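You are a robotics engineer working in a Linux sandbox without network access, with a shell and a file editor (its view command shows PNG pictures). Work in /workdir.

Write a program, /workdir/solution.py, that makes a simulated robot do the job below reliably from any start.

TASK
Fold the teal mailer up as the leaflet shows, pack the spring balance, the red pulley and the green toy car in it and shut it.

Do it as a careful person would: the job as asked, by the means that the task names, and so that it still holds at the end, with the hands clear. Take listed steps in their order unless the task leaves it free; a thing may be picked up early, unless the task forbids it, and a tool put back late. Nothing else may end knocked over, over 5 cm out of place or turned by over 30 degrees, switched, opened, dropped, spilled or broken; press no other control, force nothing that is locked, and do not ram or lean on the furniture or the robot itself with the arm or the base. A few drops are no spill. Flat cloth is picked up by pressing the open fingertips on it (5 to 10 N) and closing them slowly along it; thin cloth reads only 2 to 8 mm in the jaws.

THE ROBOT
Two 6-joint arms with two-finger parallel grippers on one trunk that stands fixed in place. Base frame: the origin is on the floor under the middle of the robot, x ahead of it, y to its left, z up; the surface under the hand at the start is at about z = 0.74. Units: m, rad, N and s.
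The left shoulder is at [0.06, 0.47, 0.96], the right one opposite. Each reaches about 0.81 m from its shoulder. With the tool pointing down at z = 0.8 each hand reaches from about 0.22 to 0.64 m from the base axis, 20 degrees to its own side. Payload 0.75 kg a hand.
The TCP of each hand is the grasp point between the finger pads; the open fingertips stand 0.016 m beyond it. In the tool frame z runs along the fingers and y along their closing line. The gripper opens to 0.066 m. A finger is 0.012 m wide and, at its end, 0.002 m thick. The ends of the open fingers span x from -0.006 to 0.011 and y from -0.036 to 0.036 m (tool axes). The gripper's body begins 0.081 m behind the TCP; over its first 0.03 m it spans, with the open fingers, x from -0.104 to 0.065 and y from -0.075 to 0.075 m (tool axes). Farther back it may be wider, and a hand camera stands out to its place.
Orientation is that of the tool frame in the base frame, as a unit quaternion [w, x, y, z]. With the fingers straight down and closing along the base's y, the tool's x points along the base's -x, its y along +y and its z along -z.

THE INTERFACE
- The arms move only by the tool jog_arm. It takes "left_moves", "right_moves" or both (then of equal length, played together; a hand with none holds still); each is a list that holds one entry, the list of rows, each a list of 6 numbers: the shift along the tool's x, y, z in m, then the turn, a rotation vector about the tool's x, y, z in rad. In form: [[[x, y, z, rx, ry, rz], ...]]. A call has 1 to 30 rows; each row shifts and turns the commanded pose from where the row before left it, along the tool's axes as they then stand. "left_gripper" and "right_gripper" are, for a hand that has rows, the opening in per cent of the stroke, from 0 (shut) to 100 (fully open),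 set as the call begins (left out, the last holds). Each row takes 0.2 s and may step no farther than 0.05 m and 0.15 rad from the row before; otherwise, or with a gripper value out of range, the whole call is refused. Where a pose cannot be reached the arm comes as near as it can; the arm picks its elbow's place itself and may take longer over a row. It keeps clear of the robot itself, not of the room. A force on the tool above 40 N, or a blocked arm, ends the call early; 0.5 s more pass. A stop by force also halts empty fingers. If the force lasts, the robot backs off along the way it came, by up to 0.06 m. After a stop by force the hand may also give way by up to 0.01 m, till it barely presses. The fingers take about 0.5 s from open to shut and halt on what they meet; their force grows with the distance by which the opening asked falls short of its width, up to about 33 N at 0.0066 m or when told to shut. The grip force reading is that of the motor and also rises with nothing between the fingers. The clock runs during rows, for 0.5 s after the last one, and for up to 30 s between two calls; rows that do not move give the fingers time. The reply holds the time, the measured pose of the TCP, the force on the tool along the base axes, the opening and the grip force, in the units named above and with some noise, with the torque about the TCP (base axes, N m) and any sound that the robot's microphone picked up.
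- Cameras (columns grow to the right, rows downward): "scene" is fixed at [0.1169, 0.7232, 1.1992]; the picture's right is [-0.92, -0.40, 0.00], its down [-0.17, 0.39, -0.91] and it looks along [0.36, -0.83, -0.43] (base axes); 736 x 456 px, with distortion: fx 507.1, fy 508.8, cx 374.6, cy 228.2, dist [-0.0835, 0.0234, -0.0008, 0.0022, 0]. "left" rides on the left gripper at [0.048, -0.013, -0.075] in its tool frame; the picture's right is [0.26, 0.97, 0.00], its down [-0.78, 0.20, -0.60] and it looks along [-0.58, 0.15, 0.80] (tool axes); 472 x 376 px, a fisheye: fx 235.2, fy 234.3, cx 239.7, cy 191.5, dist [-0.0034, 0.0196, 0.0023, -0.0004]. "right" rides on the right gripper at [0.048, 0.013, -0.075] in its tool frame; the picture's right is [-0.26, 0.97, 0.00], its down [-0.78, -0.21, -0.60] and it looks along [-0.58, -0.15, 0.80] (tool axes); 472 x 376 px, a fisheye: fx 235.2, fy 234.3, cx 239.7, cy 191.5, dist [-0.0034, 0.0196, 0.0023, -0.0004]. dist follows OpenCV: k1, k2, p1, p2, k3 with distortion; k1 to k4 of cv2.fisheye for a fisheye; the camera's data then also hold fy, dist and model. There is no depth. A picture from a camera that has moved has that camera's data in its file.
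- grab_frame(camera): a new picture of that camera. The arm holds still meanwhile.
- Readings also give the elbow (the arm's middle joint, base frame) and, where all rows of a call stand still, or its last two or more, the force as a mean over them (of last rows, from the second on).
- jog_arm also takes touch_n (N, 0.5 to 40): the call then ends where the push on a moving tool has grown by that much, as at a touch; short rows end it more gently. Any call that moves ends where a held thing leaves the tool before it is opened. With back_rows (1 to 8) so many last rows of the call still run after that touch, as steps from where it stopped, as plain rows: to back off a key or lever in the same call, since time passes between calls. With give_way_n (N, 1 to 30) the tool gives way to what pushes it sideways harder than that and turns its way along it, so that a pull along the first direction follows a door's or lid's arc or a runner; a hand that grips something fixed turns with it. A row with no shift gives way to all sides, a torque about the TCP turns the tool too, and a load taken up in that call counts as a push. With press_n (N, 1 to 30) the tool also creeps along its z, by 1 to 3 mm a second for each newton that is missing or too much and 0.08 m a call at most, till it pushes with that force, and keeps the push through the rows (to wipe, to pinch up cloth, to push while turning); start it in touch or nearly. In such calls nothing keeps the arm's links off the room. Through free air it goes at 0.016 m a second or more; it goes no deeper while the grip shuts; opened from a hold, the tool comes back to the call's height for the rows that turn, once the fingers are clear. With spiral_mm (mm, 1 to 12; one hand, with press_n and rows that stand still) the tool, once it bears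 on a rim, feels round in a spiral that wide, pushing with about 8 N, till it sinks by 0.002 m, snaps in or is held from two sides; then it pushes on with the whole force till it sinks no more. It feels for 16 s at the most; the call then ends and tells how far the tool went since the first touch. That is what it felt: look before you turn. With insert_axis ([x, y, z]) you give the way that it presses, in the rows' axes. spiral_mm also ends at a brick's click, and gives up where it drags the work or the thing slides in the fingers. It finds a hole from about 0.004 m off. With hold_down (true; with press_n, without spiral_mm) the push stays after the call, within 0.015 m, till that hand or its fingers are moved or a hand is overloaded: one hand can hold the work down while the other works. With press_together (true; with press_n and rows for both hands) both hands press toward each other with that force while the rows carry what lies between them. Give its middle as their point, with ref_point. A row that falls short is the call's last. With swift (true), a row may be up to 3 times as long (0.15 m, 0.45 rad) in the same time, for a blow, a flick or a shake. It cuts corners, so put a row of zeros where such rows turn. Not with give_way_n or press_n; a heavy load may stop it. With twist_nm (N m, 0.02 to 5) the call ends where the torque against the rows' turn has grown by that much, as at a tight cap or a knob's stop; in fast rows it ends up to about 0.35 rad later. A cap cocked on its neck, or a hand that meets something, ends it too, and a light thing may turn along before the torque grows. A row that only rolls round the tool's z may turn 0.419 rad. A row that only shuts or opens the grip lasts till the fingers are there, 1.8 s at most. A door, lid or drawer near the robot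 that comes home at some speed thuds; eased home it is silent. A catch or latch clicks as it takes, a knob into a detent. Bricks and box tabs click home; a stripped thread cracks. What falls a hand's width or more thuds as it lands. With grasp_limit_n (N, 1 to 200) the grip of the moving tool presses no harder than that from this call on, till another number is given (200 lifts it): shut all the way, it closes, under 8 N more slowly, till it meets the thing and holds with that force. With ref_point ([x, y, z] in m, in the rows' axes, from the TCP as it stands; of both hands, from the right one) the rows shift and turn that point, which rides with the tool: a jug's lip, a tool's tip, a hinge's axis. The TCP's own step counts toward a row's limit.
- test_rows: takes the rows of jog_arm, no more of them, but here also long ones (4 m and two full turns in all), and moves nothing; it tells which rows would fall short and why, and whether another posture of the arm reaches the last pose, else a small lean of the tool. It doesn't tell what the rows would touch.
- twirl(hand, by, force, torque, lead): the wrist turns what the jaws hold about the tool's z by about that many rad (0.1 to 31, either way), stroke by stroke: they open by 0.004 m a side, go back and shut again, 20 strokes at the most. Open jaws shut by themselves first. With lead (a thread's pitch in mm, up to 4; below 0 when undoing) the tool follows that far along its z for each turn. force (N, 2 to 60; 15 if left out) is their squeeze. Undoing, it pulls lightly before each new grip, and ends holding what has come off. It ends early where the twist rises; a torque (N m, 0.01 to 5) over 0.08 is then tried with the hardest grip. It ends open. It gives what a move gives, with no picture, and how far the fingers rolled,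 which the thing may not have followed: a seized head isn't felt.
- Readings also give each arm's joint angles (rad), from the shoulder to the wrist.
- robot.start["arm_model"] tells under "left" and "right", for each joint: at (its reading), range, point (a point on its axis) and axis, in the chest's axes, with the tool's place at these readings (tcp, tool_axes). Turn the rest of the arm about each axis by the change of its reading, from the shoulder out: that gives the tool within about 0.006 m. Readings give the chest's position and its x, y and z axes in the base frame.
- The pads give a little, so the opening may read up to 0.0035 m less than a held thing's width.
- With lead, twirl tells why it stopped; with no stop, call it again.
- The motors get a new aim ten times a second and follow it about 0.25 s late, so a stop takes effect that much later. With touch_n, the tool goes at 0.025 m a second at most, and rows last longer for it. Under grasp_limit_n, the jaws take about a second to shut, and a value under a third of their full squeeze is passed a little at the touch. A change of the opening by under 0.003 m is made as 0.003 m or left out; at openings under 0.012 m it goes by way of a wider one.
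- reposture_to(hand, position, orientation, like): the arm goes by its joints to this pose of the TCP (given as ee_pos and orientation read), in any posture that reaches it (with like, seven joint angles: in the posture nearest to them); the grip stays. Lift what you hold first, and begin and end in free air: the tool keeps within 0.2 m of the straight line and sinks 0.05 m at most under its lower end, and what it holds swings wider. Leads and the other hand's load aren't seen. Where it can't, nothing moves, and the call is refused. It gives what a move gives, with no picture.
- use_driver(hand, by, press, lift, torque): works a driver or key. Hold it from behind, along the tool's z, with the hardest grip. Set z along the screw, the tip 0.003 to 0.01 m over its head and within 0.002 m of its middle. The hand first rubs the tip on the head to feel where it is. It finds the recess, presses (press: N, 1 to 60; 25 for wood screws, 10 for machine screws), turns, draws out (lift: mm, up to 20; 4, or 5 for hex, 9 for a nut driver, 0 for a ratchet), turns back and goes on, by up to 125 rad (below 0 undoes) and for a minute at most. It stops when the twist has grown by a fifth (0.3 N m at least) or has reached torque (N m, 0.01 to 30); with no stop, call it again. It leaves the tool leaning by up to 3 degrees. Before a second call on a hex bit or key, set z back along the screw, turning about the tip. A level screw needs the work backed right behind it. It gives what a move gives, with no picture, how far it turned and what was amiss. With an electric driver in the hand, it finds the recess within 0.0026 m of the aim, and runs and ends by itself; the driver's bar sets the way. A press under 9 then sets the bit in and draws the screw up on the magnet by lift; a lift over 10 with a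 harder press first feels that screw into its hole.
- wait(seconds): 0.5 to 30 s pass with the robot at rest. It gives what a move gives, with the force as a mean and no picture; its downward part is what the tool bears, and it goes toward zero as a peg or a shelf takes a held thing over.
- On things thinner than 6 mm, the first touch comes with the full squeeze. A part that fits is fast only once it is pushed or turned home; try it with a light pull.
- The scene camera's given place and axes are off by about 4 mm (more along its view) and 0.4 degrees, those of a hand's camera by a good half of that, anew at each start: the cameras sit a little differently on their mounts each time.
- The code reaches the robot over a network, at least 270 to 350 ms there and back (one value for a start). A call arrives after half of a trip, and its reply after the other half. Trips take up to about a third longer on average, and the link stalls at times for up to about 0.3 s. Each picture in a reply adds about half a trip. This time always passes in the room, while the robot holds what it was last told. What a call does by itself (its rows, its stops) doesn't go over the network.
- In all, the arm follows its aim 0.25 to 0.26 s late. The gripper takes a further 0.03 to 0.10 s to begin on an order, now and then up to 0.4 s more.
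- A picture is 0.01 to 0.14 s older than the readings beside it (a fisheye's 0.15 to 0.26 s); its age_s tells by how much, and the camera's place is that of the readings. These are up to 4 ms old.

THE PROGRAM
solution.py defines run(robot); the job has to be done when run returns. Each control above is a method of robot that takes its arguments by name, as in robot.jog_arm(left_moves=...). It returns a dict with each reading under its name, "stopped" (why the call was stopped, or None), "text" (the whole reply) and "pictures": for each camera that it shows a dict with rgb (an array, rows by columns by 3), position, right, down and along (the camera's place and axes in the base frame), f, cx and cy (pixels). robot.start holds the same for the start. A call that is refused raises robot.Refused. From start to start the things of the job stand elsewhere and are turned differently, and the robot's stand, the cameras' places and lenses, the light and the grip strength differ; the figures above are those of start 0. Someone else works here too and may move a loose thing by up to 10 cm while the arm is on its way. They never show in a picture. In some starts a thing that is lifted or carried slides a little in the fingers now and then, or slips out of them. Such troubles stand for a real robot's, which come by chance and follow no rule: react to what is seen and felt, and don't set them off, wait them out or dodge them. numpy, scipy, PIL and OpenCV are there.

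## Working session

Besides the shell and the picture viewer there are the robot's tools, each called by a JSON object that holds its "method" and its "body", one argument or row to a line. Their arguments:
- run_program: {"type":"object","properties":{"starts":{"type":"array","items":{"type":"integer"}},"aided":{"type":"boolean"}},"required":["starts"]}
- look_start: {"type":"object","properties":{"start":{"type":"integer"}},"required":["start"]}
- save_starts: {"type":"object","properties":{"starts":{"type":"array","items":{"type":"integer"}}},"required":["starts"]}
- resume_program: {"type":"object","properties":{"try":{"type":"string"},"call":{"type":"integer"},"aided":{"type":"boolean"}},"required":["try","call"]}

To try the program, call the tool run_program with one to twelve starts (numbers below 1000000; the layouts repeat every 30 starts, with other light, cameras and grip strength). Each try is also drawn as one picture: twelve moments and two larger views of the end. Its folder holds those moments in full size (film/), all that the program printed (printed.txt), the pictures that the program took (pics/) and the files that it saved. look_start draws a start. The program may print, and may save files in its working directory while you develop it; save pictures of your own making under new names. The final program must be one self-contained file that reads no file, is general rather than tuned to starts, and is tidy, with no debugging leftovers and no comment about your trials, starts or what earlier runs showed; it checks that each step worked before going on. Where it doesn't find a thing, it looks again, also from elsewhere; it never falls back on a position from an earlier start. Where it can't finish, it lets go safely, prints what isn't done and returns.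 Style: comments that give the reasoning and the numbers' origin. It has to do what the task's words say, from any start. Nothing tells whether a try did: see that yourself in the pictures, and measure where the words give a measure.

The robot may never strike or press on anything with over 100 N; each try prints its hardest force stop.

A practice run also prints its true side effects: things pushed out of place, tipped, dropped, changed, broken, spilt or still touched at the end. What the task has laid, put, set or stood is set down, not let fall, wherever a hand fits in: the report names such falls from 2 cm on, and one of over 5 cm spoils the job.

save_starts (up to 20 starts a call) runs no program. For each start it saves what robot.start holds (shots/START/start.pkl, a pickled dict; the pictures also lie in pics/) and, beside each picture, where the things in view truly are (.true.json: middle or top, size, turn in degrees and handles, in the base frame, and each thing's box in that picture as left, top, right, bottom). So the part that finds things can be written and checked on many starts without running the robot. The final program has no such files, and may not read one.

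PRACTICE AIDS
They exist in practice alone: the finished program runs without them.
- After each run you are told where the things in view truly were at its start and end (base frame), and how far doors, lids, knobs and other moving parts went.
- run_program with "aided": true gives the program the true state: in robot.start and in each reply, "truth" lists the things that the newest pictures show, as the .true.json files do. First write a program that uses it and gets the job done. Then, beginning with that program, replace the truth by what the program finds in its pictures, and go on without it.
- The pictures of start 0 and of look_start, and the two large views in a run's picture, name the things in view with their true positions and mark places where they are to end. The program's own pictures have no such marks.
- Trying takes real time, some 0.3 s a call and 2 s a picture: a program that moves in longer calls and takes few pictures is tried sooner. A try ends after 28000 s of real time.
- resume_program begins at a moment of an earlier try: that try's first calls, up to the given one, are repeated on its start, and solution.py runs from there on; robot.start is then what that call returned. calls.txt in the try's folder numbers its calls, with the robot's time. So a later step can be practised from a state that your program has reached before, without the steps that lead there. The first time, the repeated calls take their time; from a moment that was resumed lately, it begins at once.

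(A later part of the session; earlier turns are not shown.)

```bash
cd /workdir/dev; cat track.py find.py plan.py
```

```text
NAMES=list(PANELS)
def lineage(n): return [] if n=='base' else lineage(PANELS[n][0])+[n]
MOVES=np.array([[m in lineage(n) for m in NAMES] for n in NAMES])
def make_border(step=3.):
    """points round every panel: panel number, place, outward normal, and whether the card is cut there (else folded)"""
    rows=[]
    for i,(n,(_,_,_,poly)) in enumerate(PANELS.items()):
        for a,b in zip(np.array(poly,float),np.roll(np.array(poly,float),-1,0)):
            l=np.linalg.norm(b-a); k=max(1,int(l/step)); q=a+(b-a)*((np.arange(k)+.5)/k)[:,None]; e=A(b[1]-a[1],a[0]-b[0])/l
            if inside(poly,((a+b)/2+e*.2)[None])[0]: e=-e
            cut=~np.any([inside(PANELS[m][3],q+e*.3) for m in PANELS if m!=n],0)
            rows+=[(i,*p/1e3,TH/2e3,*e,0,c) for p,c in zip(q,cut)]
    r=np.array(rows); return r[:,0].astype(int),r[:,1:4],r[:,4:7],r[:,7]>0
B_PANEL,B_POINT,B_OUT,B_CUT=make_border()
def border(F):
    T=np.array([F[n] for n in NAMES])[B_PANEL]; R=T[:,:3,:3]
    return np.einsum('nij,nj->ni',R,B_POINT)+T[:,:3,3],np.einsum('nij,nj->ni',R,B_OUT),R[:,:,2]
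def rows_unit(v): return v/(np.linalg.norm(v,axis=1,keepdims=True)+1e-12)
def dots(a,b): return (a*b).sum(1)
class View:
    def __init__(s,c,C):
        s.c=c; s.C=C; s.teal=tealness(c['rgb']); s.bright=cv2.GaussianBlur(c['rgb'].astype(np.float32).mean(2),(0,0),.6)
        s.dark=(s.bright<.42*np.percentile(s.bright[s.teal<.2],70))&(abs(s.teal)<.25)
        s.vote=np.where(s.teal>TEAL,1,np.where(s.dark,0,-1)).astype(np.float32)[::2,::2].copy()
    def cover(s,M,P):
        """mm^2 of teal less other things under the card's silhouette"""
        C=inv(M)@s.C; Pc=app(inv(C),P); p=np.round(proj_c(s.c,Pc)*8).astype(np.int32); m=np.zeros(s.vote.shape,np.uint8)
        for i in range(len(NAMES)): cv2.fillPoly(m,[p[B_PANEL[::3]==i]],1,shift=4)
        return s.vote[m>0].sum()*(2e3*max(np.linalg.norm(C[:3,3]),.2)/s.c['f'])**2
    def edges(s,M,F):
        """model points where teal must end: against the background (step) or at a brown cut edge before more teal (band)"""
        c=s.c; C=inv(M)@s.C; o=C[:3,3]; P,E,N=border(F); ray=rows_unit(P-o); N=N*-np.sign(dots(N,ray))[:,None]
        w=rows_unit(np.cross(np.cross(E,N),ray)); w*=np.sign(dots(w,E))[:,None]
        face=P+np.where(B_CUT[:,None],N,w)*TH/2e3; p=proj(c,face,C); H,W=s.teal.shape
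        k=(p[:,0]>3)&(p[:,0]<W-4)&(p[:,1]>3)&(p[:,1]<H-4)&(app(inv(C),P)[:,2]>.02)
        P,face,p,w,ray,cut,who,N=P[k],face[k],p[k],w[k],ray[k],B_CUT[k],B_PANEL[k],N[k]
        t=proj(c,face+np.cross(w,ray)*1e-3,C)-p; t=proj(c,face+np.cross(E[k],N)*1e-3,C)-p; n=rows_unit(np.c_[t[:,1],-t[:,0]]); n*=np.sign(dots(proj(c,face+w*1e-3,C)-p,n))[:,None]
        width=np.where(cut,dots(proj(c,P-N*TH/2e3,C)-p,n),0); hit=lambda q:first_hit(F,o,rays_c(c,q)@C[:3,:3].T)
        near,owner=hit(p-n*2.5); far,beyond=hit(p+n*(np.maximum(width,0)+3)[:,None]); r=np.linalg.norm(P-o,axis=1)
        step=(beyond<0)&(owner==who); band=(beyond>=0)&(owner==who)&(width>1.1)&(far>r-.004); k=step|band
        return who[k],np.where(band[:,None],P,face)[k],(p+n*(band*width/2)[:,None])[k],n[k],(band*width)[k]
    def search(s,p,n,width,reach):
        """offset of the best edge along each normal, its strength, and whether the robot hides the place"""
        d=np.arange(-reach,reach+.1,.5); half=(width/2+1.5)[:,None]; at=lambda im,x:sample(im,p[:,None]+n[:,None]*x[...,None])
        mid,inner,outer=at(s.teal,d+0*half),at(s.teal,d-half),at(s.teal,d+half); dark=at(s.dark.astype(np.float32),d+half+1)>.5
        g=np.nan_to_num(np.where(width[:,None]>0,np.minimum(inner,outer)-mid,np.where(outer<TEAL,1,.3)*(inner-outer)))*~dark
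        k=np.clip(np.argmax(g*(1-.4*(d/reach)**2),1),1,len(d)-2); i=np.arange(len(k)); a,b,c=g[i,k-1],g[i,k],g[i,k+1]
        return d[k]+.25*np.clip((a-c)/(a-2*b+c-1e-9),-1,1),b,dark[:,len(d)//2]
    def support(s,M,F,reach=2):
        who,P,p,n,width=s.edges(M,F)
        if not len(p): return who,np.zeros(0)
        _,g,dark=s.search(p,n,width,reach); return who[~dark],np.clip(g[~dark]/.2,0,1)
def cover(views,M,ang):
    P=border(frames(ang))[0][::3]; return sum(v.cover(M,P) for v in views)
def merit(views,M,ang):
    F=frames(ang); return cover(views,M,ang)/30+sum((v.support(M,F)[1]-.4).sum() for v in views)
def shifted(M,x): return M@T_(rotv([0,0,x[2]]),(x[0],x[1],0))
def slide(views,M,ang,step):
    """pattern search on the silhouette"""
    best=cover(views,M,ang)
    while step>.002:
        s,m=max(((cover(views,m,ang),m) for d in np.r_[np.eye(3),-np.eye(3)]*(step,step,step/.12) for m in[shifted(M,d)]),key=lambda t:t[0])
        if s>best: best,M=s,m
        else: step/=2
    return M
def refine(views,M,ang,loose,reaches=(7,4,3,2,2)):
    """Gauss-Newton on the edges: place, turn, every crease, and a little play in each camera's pose"""
    k=len(NAMES); sigma=np.r_[.01,.01,.06,np.radians([20 if n in loose else 3 for n in NAMES]),np.tile([.002]*3+[.0006]*3,len(views))]
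    x=np.zeros(len(sigma)); C0=[v.C for v in views]
    state=lambda:(shifted(M,x[:3]),{n:ang.get(n,0)+np.degrees(a) for n,a in zip(NAMES,x[3:]) if n!='base'})
    for reach in reaches:
        Mx,ax=state(); F=frames(ax); Js=[]; rs=[]
        for i,v in enumerate(views):
            at=3+k+6*i; v.C=C0[i]@small(x[at:at+6]); who,P,p,n,width=v.edges(Mx,F)
            if not len(p): continue
            o,g,_=v.search(p,n,width,reach); ok=g>.08; who,P,n,o=who[ok],P[ok],n[ok],o[ok]; C=inv(Mx)@v.C
            p=proj(v.c,P,C); G=np.stack([dots(proj(v.c,P+d,C)-p,n)/1e-4 for d in np.eye(3)*1e-4],1); J=np.zeros((len(P),len(x)))
            turn=lambda axis,pivot:dots(G,np.cross(axis,P-pivot))
            J[:,:2]=G[:,:2]; J[:,2]=turn((0,0,1),0)
            for j,name in enumerate(NAMES[1:],1):
                _,piv,axis,_=PANELS[name]; J[:,3+j]=MOVES[who,j]*turn(F[name][:3,:3]@A(*axis,0),app(F[name],A(*piv,TH/2)/1e3))
            J[:,at:at+6]=-np.c_[np.stack([turn(a,C[:3,3]) for a in C[:3,:3].T],1),G@C[:3,:3]]; Js.append(J); rs.append(o)
        if not Js: break
        J,r=np.vstack(Js),np.concatenate(rs); d=np.zeros(len(x))
        for scale in(1,.5,.3,.3):
            w=1/(1+((r-J@d)/(scale*reach))**2)**2/1.5**2; info=(J.T*w)@J+np.diag(sigma**-2); d=np.linalg.solve(info,(J.T*w)@r-x/sigma**2)
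        x+=d
    for v,C in zip(views,C0): v.C=C
    return state()
def fit_box(views,M,before,expect):
    """the mailer's pose and crease angles; a step may have done all, part or none of what was expected of it"""
    mix=lambda ang,keys,t:dict(ang,**{n:before.get(n,0)+t*(expect[n]-before.get(n,0)) for n in keys}); ang=dict(before,**expect)
    moved=[n for n in expect if abs(expect[n]-before.get(n,0))>12]; groups={}
    for n in moved: groups.setdefault(n[-1] if n[:-1] in('outer','top','inner') else n,[]).append(n)
    M,ang=max(((slide(views,M,a,.008),a) for a in([ang,mix(ang,moved,0)] if moved else[ang])),key=lambda s:cover(views,*s))
    if moved:
        M=refine(views,M,ang,moved,(7,4))[0]
        for keys in groups.values():
            span=max(abs(expect[n]-before.get(n,0)) for n in keys); ts=np.arange(0,1+25/span,7/span)
            ang=max((mix(ang,keys,t) for t in ts),key=lambda a:merit(views,M,a))
    M,ang=refine(views,M,ang,list(expect)); F=frames(ang); found=np.concatenate([v.support(M,F)[1] for v in views])
    return M,ang,(found>.5).sum(),len(found)
TEAL=.38
def top_view(c,C,im,z,lo,size,res):
    """im seen from above on the plane z; rows run along x, columns along y"""
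    x,y=np.meshgrid(lo[0]+res*np.arange(size[0]),lo[1]+res*np.arange(size[1]),indexing='ij')
    P=app(inv(C),np.stack([x.ravel(),y.ravel(),np.full(x.size,z)],1)); p=proj_c(c,P); p[P[:,2]<.01]=-9
    return sample(im,p.reshape(*size,2))
def match_blank(c,C,res=.005):
    lo=A(-.1,-.6); v=top_view(c,C,tealness(c['rgb']),TABLE,lo,(220,280),res); v=np.where(np.isnan(v),0,np.where(v>TEAL,1,-.3)).astype(np.float32); best=(0,None)
    for yaw in range(-180,180,5):
        k=np.zeros((125,125),np.uint8)
        for *_,poly in PANELS.values(): cv2.fillPoly(k,[np.round((np.array(poly)@Rz(yaw)[:2,:2].T/1e3/res+62)[:,::-1]*16).astype(np.int32)],1,shift=4)
        r=cv2.filter2D(v,-1,(2.*k-cv2.dilate(k,np.ones((7,7)))).astype(np.float32),borderType=cv2.BORDER_CONSTANT)/k.sum(); i=np.unravel_index(r.argmax(),r.shape)
        if r[i]>best[0]: best=(r[i],T_(Rz(yaw),(*(lo+res*A(*i)),TABLE)))
    return best
def blank_view(c,C,reaches):
    """the camera's pose over the flat blank and its weight, or None"""
    try: C=fit_cam(c,C,reaches=reaches)[0]
    except ValueError: return None
    N,Q,P,p,nn,seen,bg=outline(c,C,{}); k=seen&bg
    if k.sum()<80: return None
    off,ok=find_edges(tealness(c['rgb']),c['rgb'].astype(np.float32).mean(2),p[k],nn[k],3); ok&=abs(off)<1
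    if ok.sum()<max(70,.3*k.sum()) or np.median(abs(off[ok]))>.48: return None
    P,p,nn=P[k][ok],p[k][ok],nn[k][ok]
    J=np.array([((proj(c,P,C@small(d))-p)*nn).sum(1)/1e-5 for d in np.eye(6)*1e-5]).T
    S=np.linalg.inv(J.T@J/2.**2+np.eye(6))+np.diag([.003]*3+[.0005]*3)**2
    return dict(h=c['name'],q=c.get('q'),X=c.get('X',camT(c)),C=C,W=np.linalg.cholesky(np.linalg.inv(S)).T,n=(ok.sum(),k.sum(),np.median(abs(off[ok]))))
def add_view(g,c):
    C=g.cam_pose(c); v=blank_view(c,inv(g.M)@C,(12,8,5,3,3)) if g.M is not None else None
    if v is None:
        score,M=match_blank(c,C)
        v=blank_view(c,inv(M)@C,(20,12,6,3,3)) if score>.15 else None
    if v is None: return False
    if g.M is None:
        M=C@inv(v['C']); g.M=flat_pose((*M[:2,3],yaw_of(M))); g.epochs.append(g.M)
    g.views.append(dict(v,epoch=len(g.epochs)-1)); calibrate(g); return True
SIGMA=np.r_[np.tile(A(.02,.02,.025,.04,.04,.03,.004,.004,.004,.002,.002,.002),2),.005,.005,.005,.004,.004,.008]
def calibrate(g):
    def res(x):
        o=[x[:30]/SIGMA]; Ms=[flat_pose(m) for m in x[30:].reshape(-1,3)]
        for v in g.views:
            y=x[:12] if v['h']=='left' else x[12:24]
            C=v['X']@small(x[24:30]) if v['h']=='scene' else fk(v['h'],v['q']+y[:6])@v['X']@small(y[6:])
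            o.append(v['W']@log6(inv(Ms[v['epoch']]@v['C'])@C))
        return np.concatenate(o)
    x=np.concatenate([np.r_[a.dq,log6(a.mount)] for a in g.arm.values()]+[log6(g.scene)]+[(*M[:2,3],yaw_of(M)) for M in g.epochs])
    r=least_squares(res,x,loss='soft_l1',f_scale=2.,x_scale=.01,max_nfev=25); x=r.x
    for a,y in zip(g.arm.values(),(x[:12],x[12:24])): a.dq=y[:6]; a.mount=small(y[6:]); a.goal=a.true()
    g.scene=small(x[24:30]); g.epochs=[flat_pose(m) for m in x[30:].reshape(-1,3)]; g.M=g.epochs[-1]
    g.misfit=np.sqrt((r.fun[30:].reshape(-1,6)**2).mean(1))
def survey_pose(M,h,dx,dy,z,lean,roll):
    s=-SIGN[h]; p=A(M[0,3]+dx,M[1,3]+dy*s,z)
    for _ in range(40):
        T=T_(toolR((lean[0],-s*lean[1],-1),(-np.cos(roll),-s*np.sin(roll),0)),p); q=ik(h,T)
        if q is not None and q[2]>.55 and q[1]<1.1: break
        p=p+unit((shoulder(h)-p)*[1,1,0])*.01
    return T
FAR=((.02,.06,.98,(0,.3),0),(.04,.02,.9,(-.2,.45),-.6),(.02,0,.86,(-.1,.7),.3))
NEAR=((.05,0,.93,(-.3,.45),0),(.07,.04,.85,(-.3,.15),-1.2),(.04,-.02,.84,(-.1,.8),-.2),(.08,0,.86,(-.3,.7),1.0),(.11,.0,.86,(-.5,.5),0))
def park(g,h): return T_(toolR((0,.3*SIGN[h],-1),(-1,0,0)),(.35,np.clip(g.M[1,3]-SIGN[h]*.27,-.3,.42),.97))
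def survey(g,h,poses,M):
    for p in poses:
        g.move(**{h:survey_pose(M,h,*p)},tag='_survey',free=True,step=.045,turn=.14); add_view(g,g.look(h,'cal'))
def colours(rgb):
    f=cv2.GaussianBlur(rgb.astype(np.float32),(0,0),.6)+6; l=np.log(f); a,b=l[...,0]-l[...,1],l[...,1]-l[...,2]
    grey=(f.mean(2)>70)&(f.max(2)<250)&(np.hypot(a,b)<.22)
    if grey.sum()>500: a,b=a-np.median(a[grey]),b-np.median(b[grey])
    return a,b,f.mean(2)
BOARD=.022
CAR,PULLEY,BALANCE='green toy car','red pulley','spring balance'
GOODS={CAR:((76,30,20),lambda a,b:(a<-.22)&(b>.2)),PULLEY:((42,20,17),lambda a,b:(a>.65)&(b<.28)),BALANCE:((93,20,17),lambda a,b:(b>.55)&(a>0)&(a<.42))}
def wood(a,b): return (a>.1)&(a<.42)&(b>.17)
def blobs(c,C,test,z,res,bridge):
    """outlines (base x, y) of the patches of one colour, laid on the plane z"""
    a,b,_=colours(c['rgb']); lo=A(.15,-.6); m=top_view(c,C,test(a,b).astype(np.float32),z,lo,(int(.55/res),int(1.05/res)),res)>.5
    k=int(bridge/res)|1; whole=cv2.morphologyEx(m.astype(np.uint8),cv2.MORPH_CLOSE,cv2.getStructuringElement(cv2.MORPH_ELLIPSE,(k,k)))
    out=cv2.findContours(whole,cv2.RETR_EXTERNAL,cv2.CHAIN_APPROX_SIMPLE)[0]
    return [cv2.convexHull((lo+res*o[:,0,::-1]).astype(np.float32))[:,0] for o in out if len(o)>3]
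def rectangle(hull):
    p=cv2.boxPoints(cv2.minAreaRect(hull*1e3)).astype(float)/1e3; e=sorted((p[1]-p[0],p[2]-p[1]),key=np.linalg.norm)
    return p.mean(0),np.arctan2(e[1][1],e[1][0]),np.linalg.norm(e[1])*1e3,np.linalg.norm(e[0])*1e3
def find_board(c,C):
    for o in sorted(blobs(c,C,wood,TABLE+BOARD,.002,.004),key=cv2.contourArea)[::-1][:1]:
        if cv2.contourArea(o)>.01: return o.astype(float)
def find_good(c,C,name,foot):
    (length,width,height),test=GOODS[name]; best=None
    for o in blobs(c,C,test,foot+height/2e3,.001,.022):
        p,yaw,l,w=rectangle(o); miss=np.hypot(l-length,w-width)
        if l>.5*length and miss<45 and(best is None or miss<best[0]): best=(miss,T_(rotv([0,0,yaw]),(*p,foot)))
    if best and name==PULLEY:
        miss,P=best; red=top_view(c,inv(P)@C,colours(c['rgb'])[0],height/1e3,(-.015,-.004),(31,9),.001)
        if np.nanmean(red[:13])<np.nanmean(red[-13:]): best=(miss,P@T_(Rz(180)))
    return best
from scipy.spatial import cKDTree
def prism(a,b):
    """points on the edges between two rectangles (x0,x1,y0,y1,depth behind the fingertips), tool frame"""
    p,q=([(r[i],r[j],16-r[4]) for i,j in((0,2),(1,2),(1,3),(0,3))] for r in(a,b))
    pairs=list(zip(p,q))+[(c[i-1],c[i]) for c in(p,q) for i in range(4)]
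    return np.unique(np.vstack([np.linspace(s,e,int(np.linalg.norm(A(*s)-e)/16)+2) for s,e in pairs]).round(),axis=0)/1e3
FINGER=np.vstack([prism((-3,8,0,2,0),(-24,27,5,25,60)),prism((-24,27,5,25,60),(-20,20,6,26,92))])
BODY=np.vstack([prism((-22,22,-76,76,92),(-22,22,-76,76,122)),prism((22,65,-25,25,91),(22,65,-25,25,111)),prism((-102,-60,-22,22,112),(-114,-40,-22,22,160)),prism((-36,30,-22,22,122),(-35,35,-35,35,235))])
LOAD=prism((-65,65,-15,15,-8),(-65,65,-15,15,16))
BOUNDS={n:(A(*np.min(p[3],0),0)/1e3,A(*np.max(p[3],0),TH)/1e3) for n,p in PANELS.items()}
def shell(h,q,gap,loaded=False):
    T,elbow,wrist=fk(h,q,True); f=FINGER+(0,gap/2,0); fore=np.linspace(wrist,elbow,8)
    return np.vstack([app(T,np.vstack([f,f*(1,-1,1),BODY]+[LOAD]*loaded))]+[fore+d for d in np.r_[np.eye(3),-np.eye(3)]*.035])
def outside(P,lo,hi): return np.linalg.norm(np.maximum(np.maximum(lo-P,P-hi),0),axis=-1)
def obstacles(g,h):
    """boxes (frame, low corner, high corner) and the other arm"""
    I=np.eye(4); boxes=[(I,A(-9,-9,-9),A(9,9,TABLE)),(I,A(-9,-9,0),A(.175,9,.835)),(I,A(.61,-.1,0),A(9,9,.98))]
    boxes+=[(inv(g.M@F),*BOUNDS[n]) for n,F in frames(g.ang).items()]
    if g.board is not None: boxes.append((inv(g.board),A(-.11,-.08,-.03),A(.11,.08,.03)))
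    o=g.arm[OTHER[h]]; return boxes,cKDTree(shell(o.h,ik(o.h,o.goal),o.gap))
def clearance(room,P):
    boxes,other=room; d=other.query(P,distance_upper_bound=.06)[0]-.02
    for T,lo,hi in boxes: d=np.minimum(d,outside(app(T,P),lo,hi))
    return d.min(-1)
MARGIN=.022
def route(g,h,T,gap,loaded=False):
    """joint-space way to T, bent through up to two via poses where the straight one passes too near something"""
    a=g.arm[h]; room=obstacles(g,h); ends=[a.goal,T]; q0,q1=(ik(h,E) for E in ends)
    if q1 is None: raise Setback('out of reach')
    def way(via):
        qs=[q0]+[q for q in via if q is not None]+[q1]
        return np.array([p+(q-p)*t for p,q in zip(qs,qs[1:]) for t in steps(0,1,1/(max(abs((q-p)*(4,4,3,1.5,2,1)))/.1+1e-6))])
    def cost(via):
        qs=way(via); d=clearance(room,np.array([shell(h,q,gap,loaded) for q in qs]))
        return (np.maximum(1-d/MARGIN,0)**3).sum()+.015*len(qs),d
    via=[None,None]; best,d=cost(via); least=min(MARGIN,d[-1],clearance(room,shell(h,q0,gap,loaded)))-.003
    for i in(1,0,1):
        if d.min()>least: break
        for du,dv,dz in itertools.product((0,-.04),(0,.06,.13,.2),(0,.05,.12)):
            q=ik(h,T_(p=g.M[:3,:3]@A(du,-SIGN[h]*dv,dz))@ends[i])
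            if q is None or(q<QLO+.05).any() or(q>QHI-.05).any() or q[2]<.35: continue
            trial=[q if j==i else v for j,v in enumerate(via)]; c,e=cost(trial)
            if c<best: via,best,d=trial,c,e
    if d.min()<least-.002: g.say('tight route',h,round(d.min()*1e3),round(least*1e3))
    return [fk(h,q) for q in way(via)]
```

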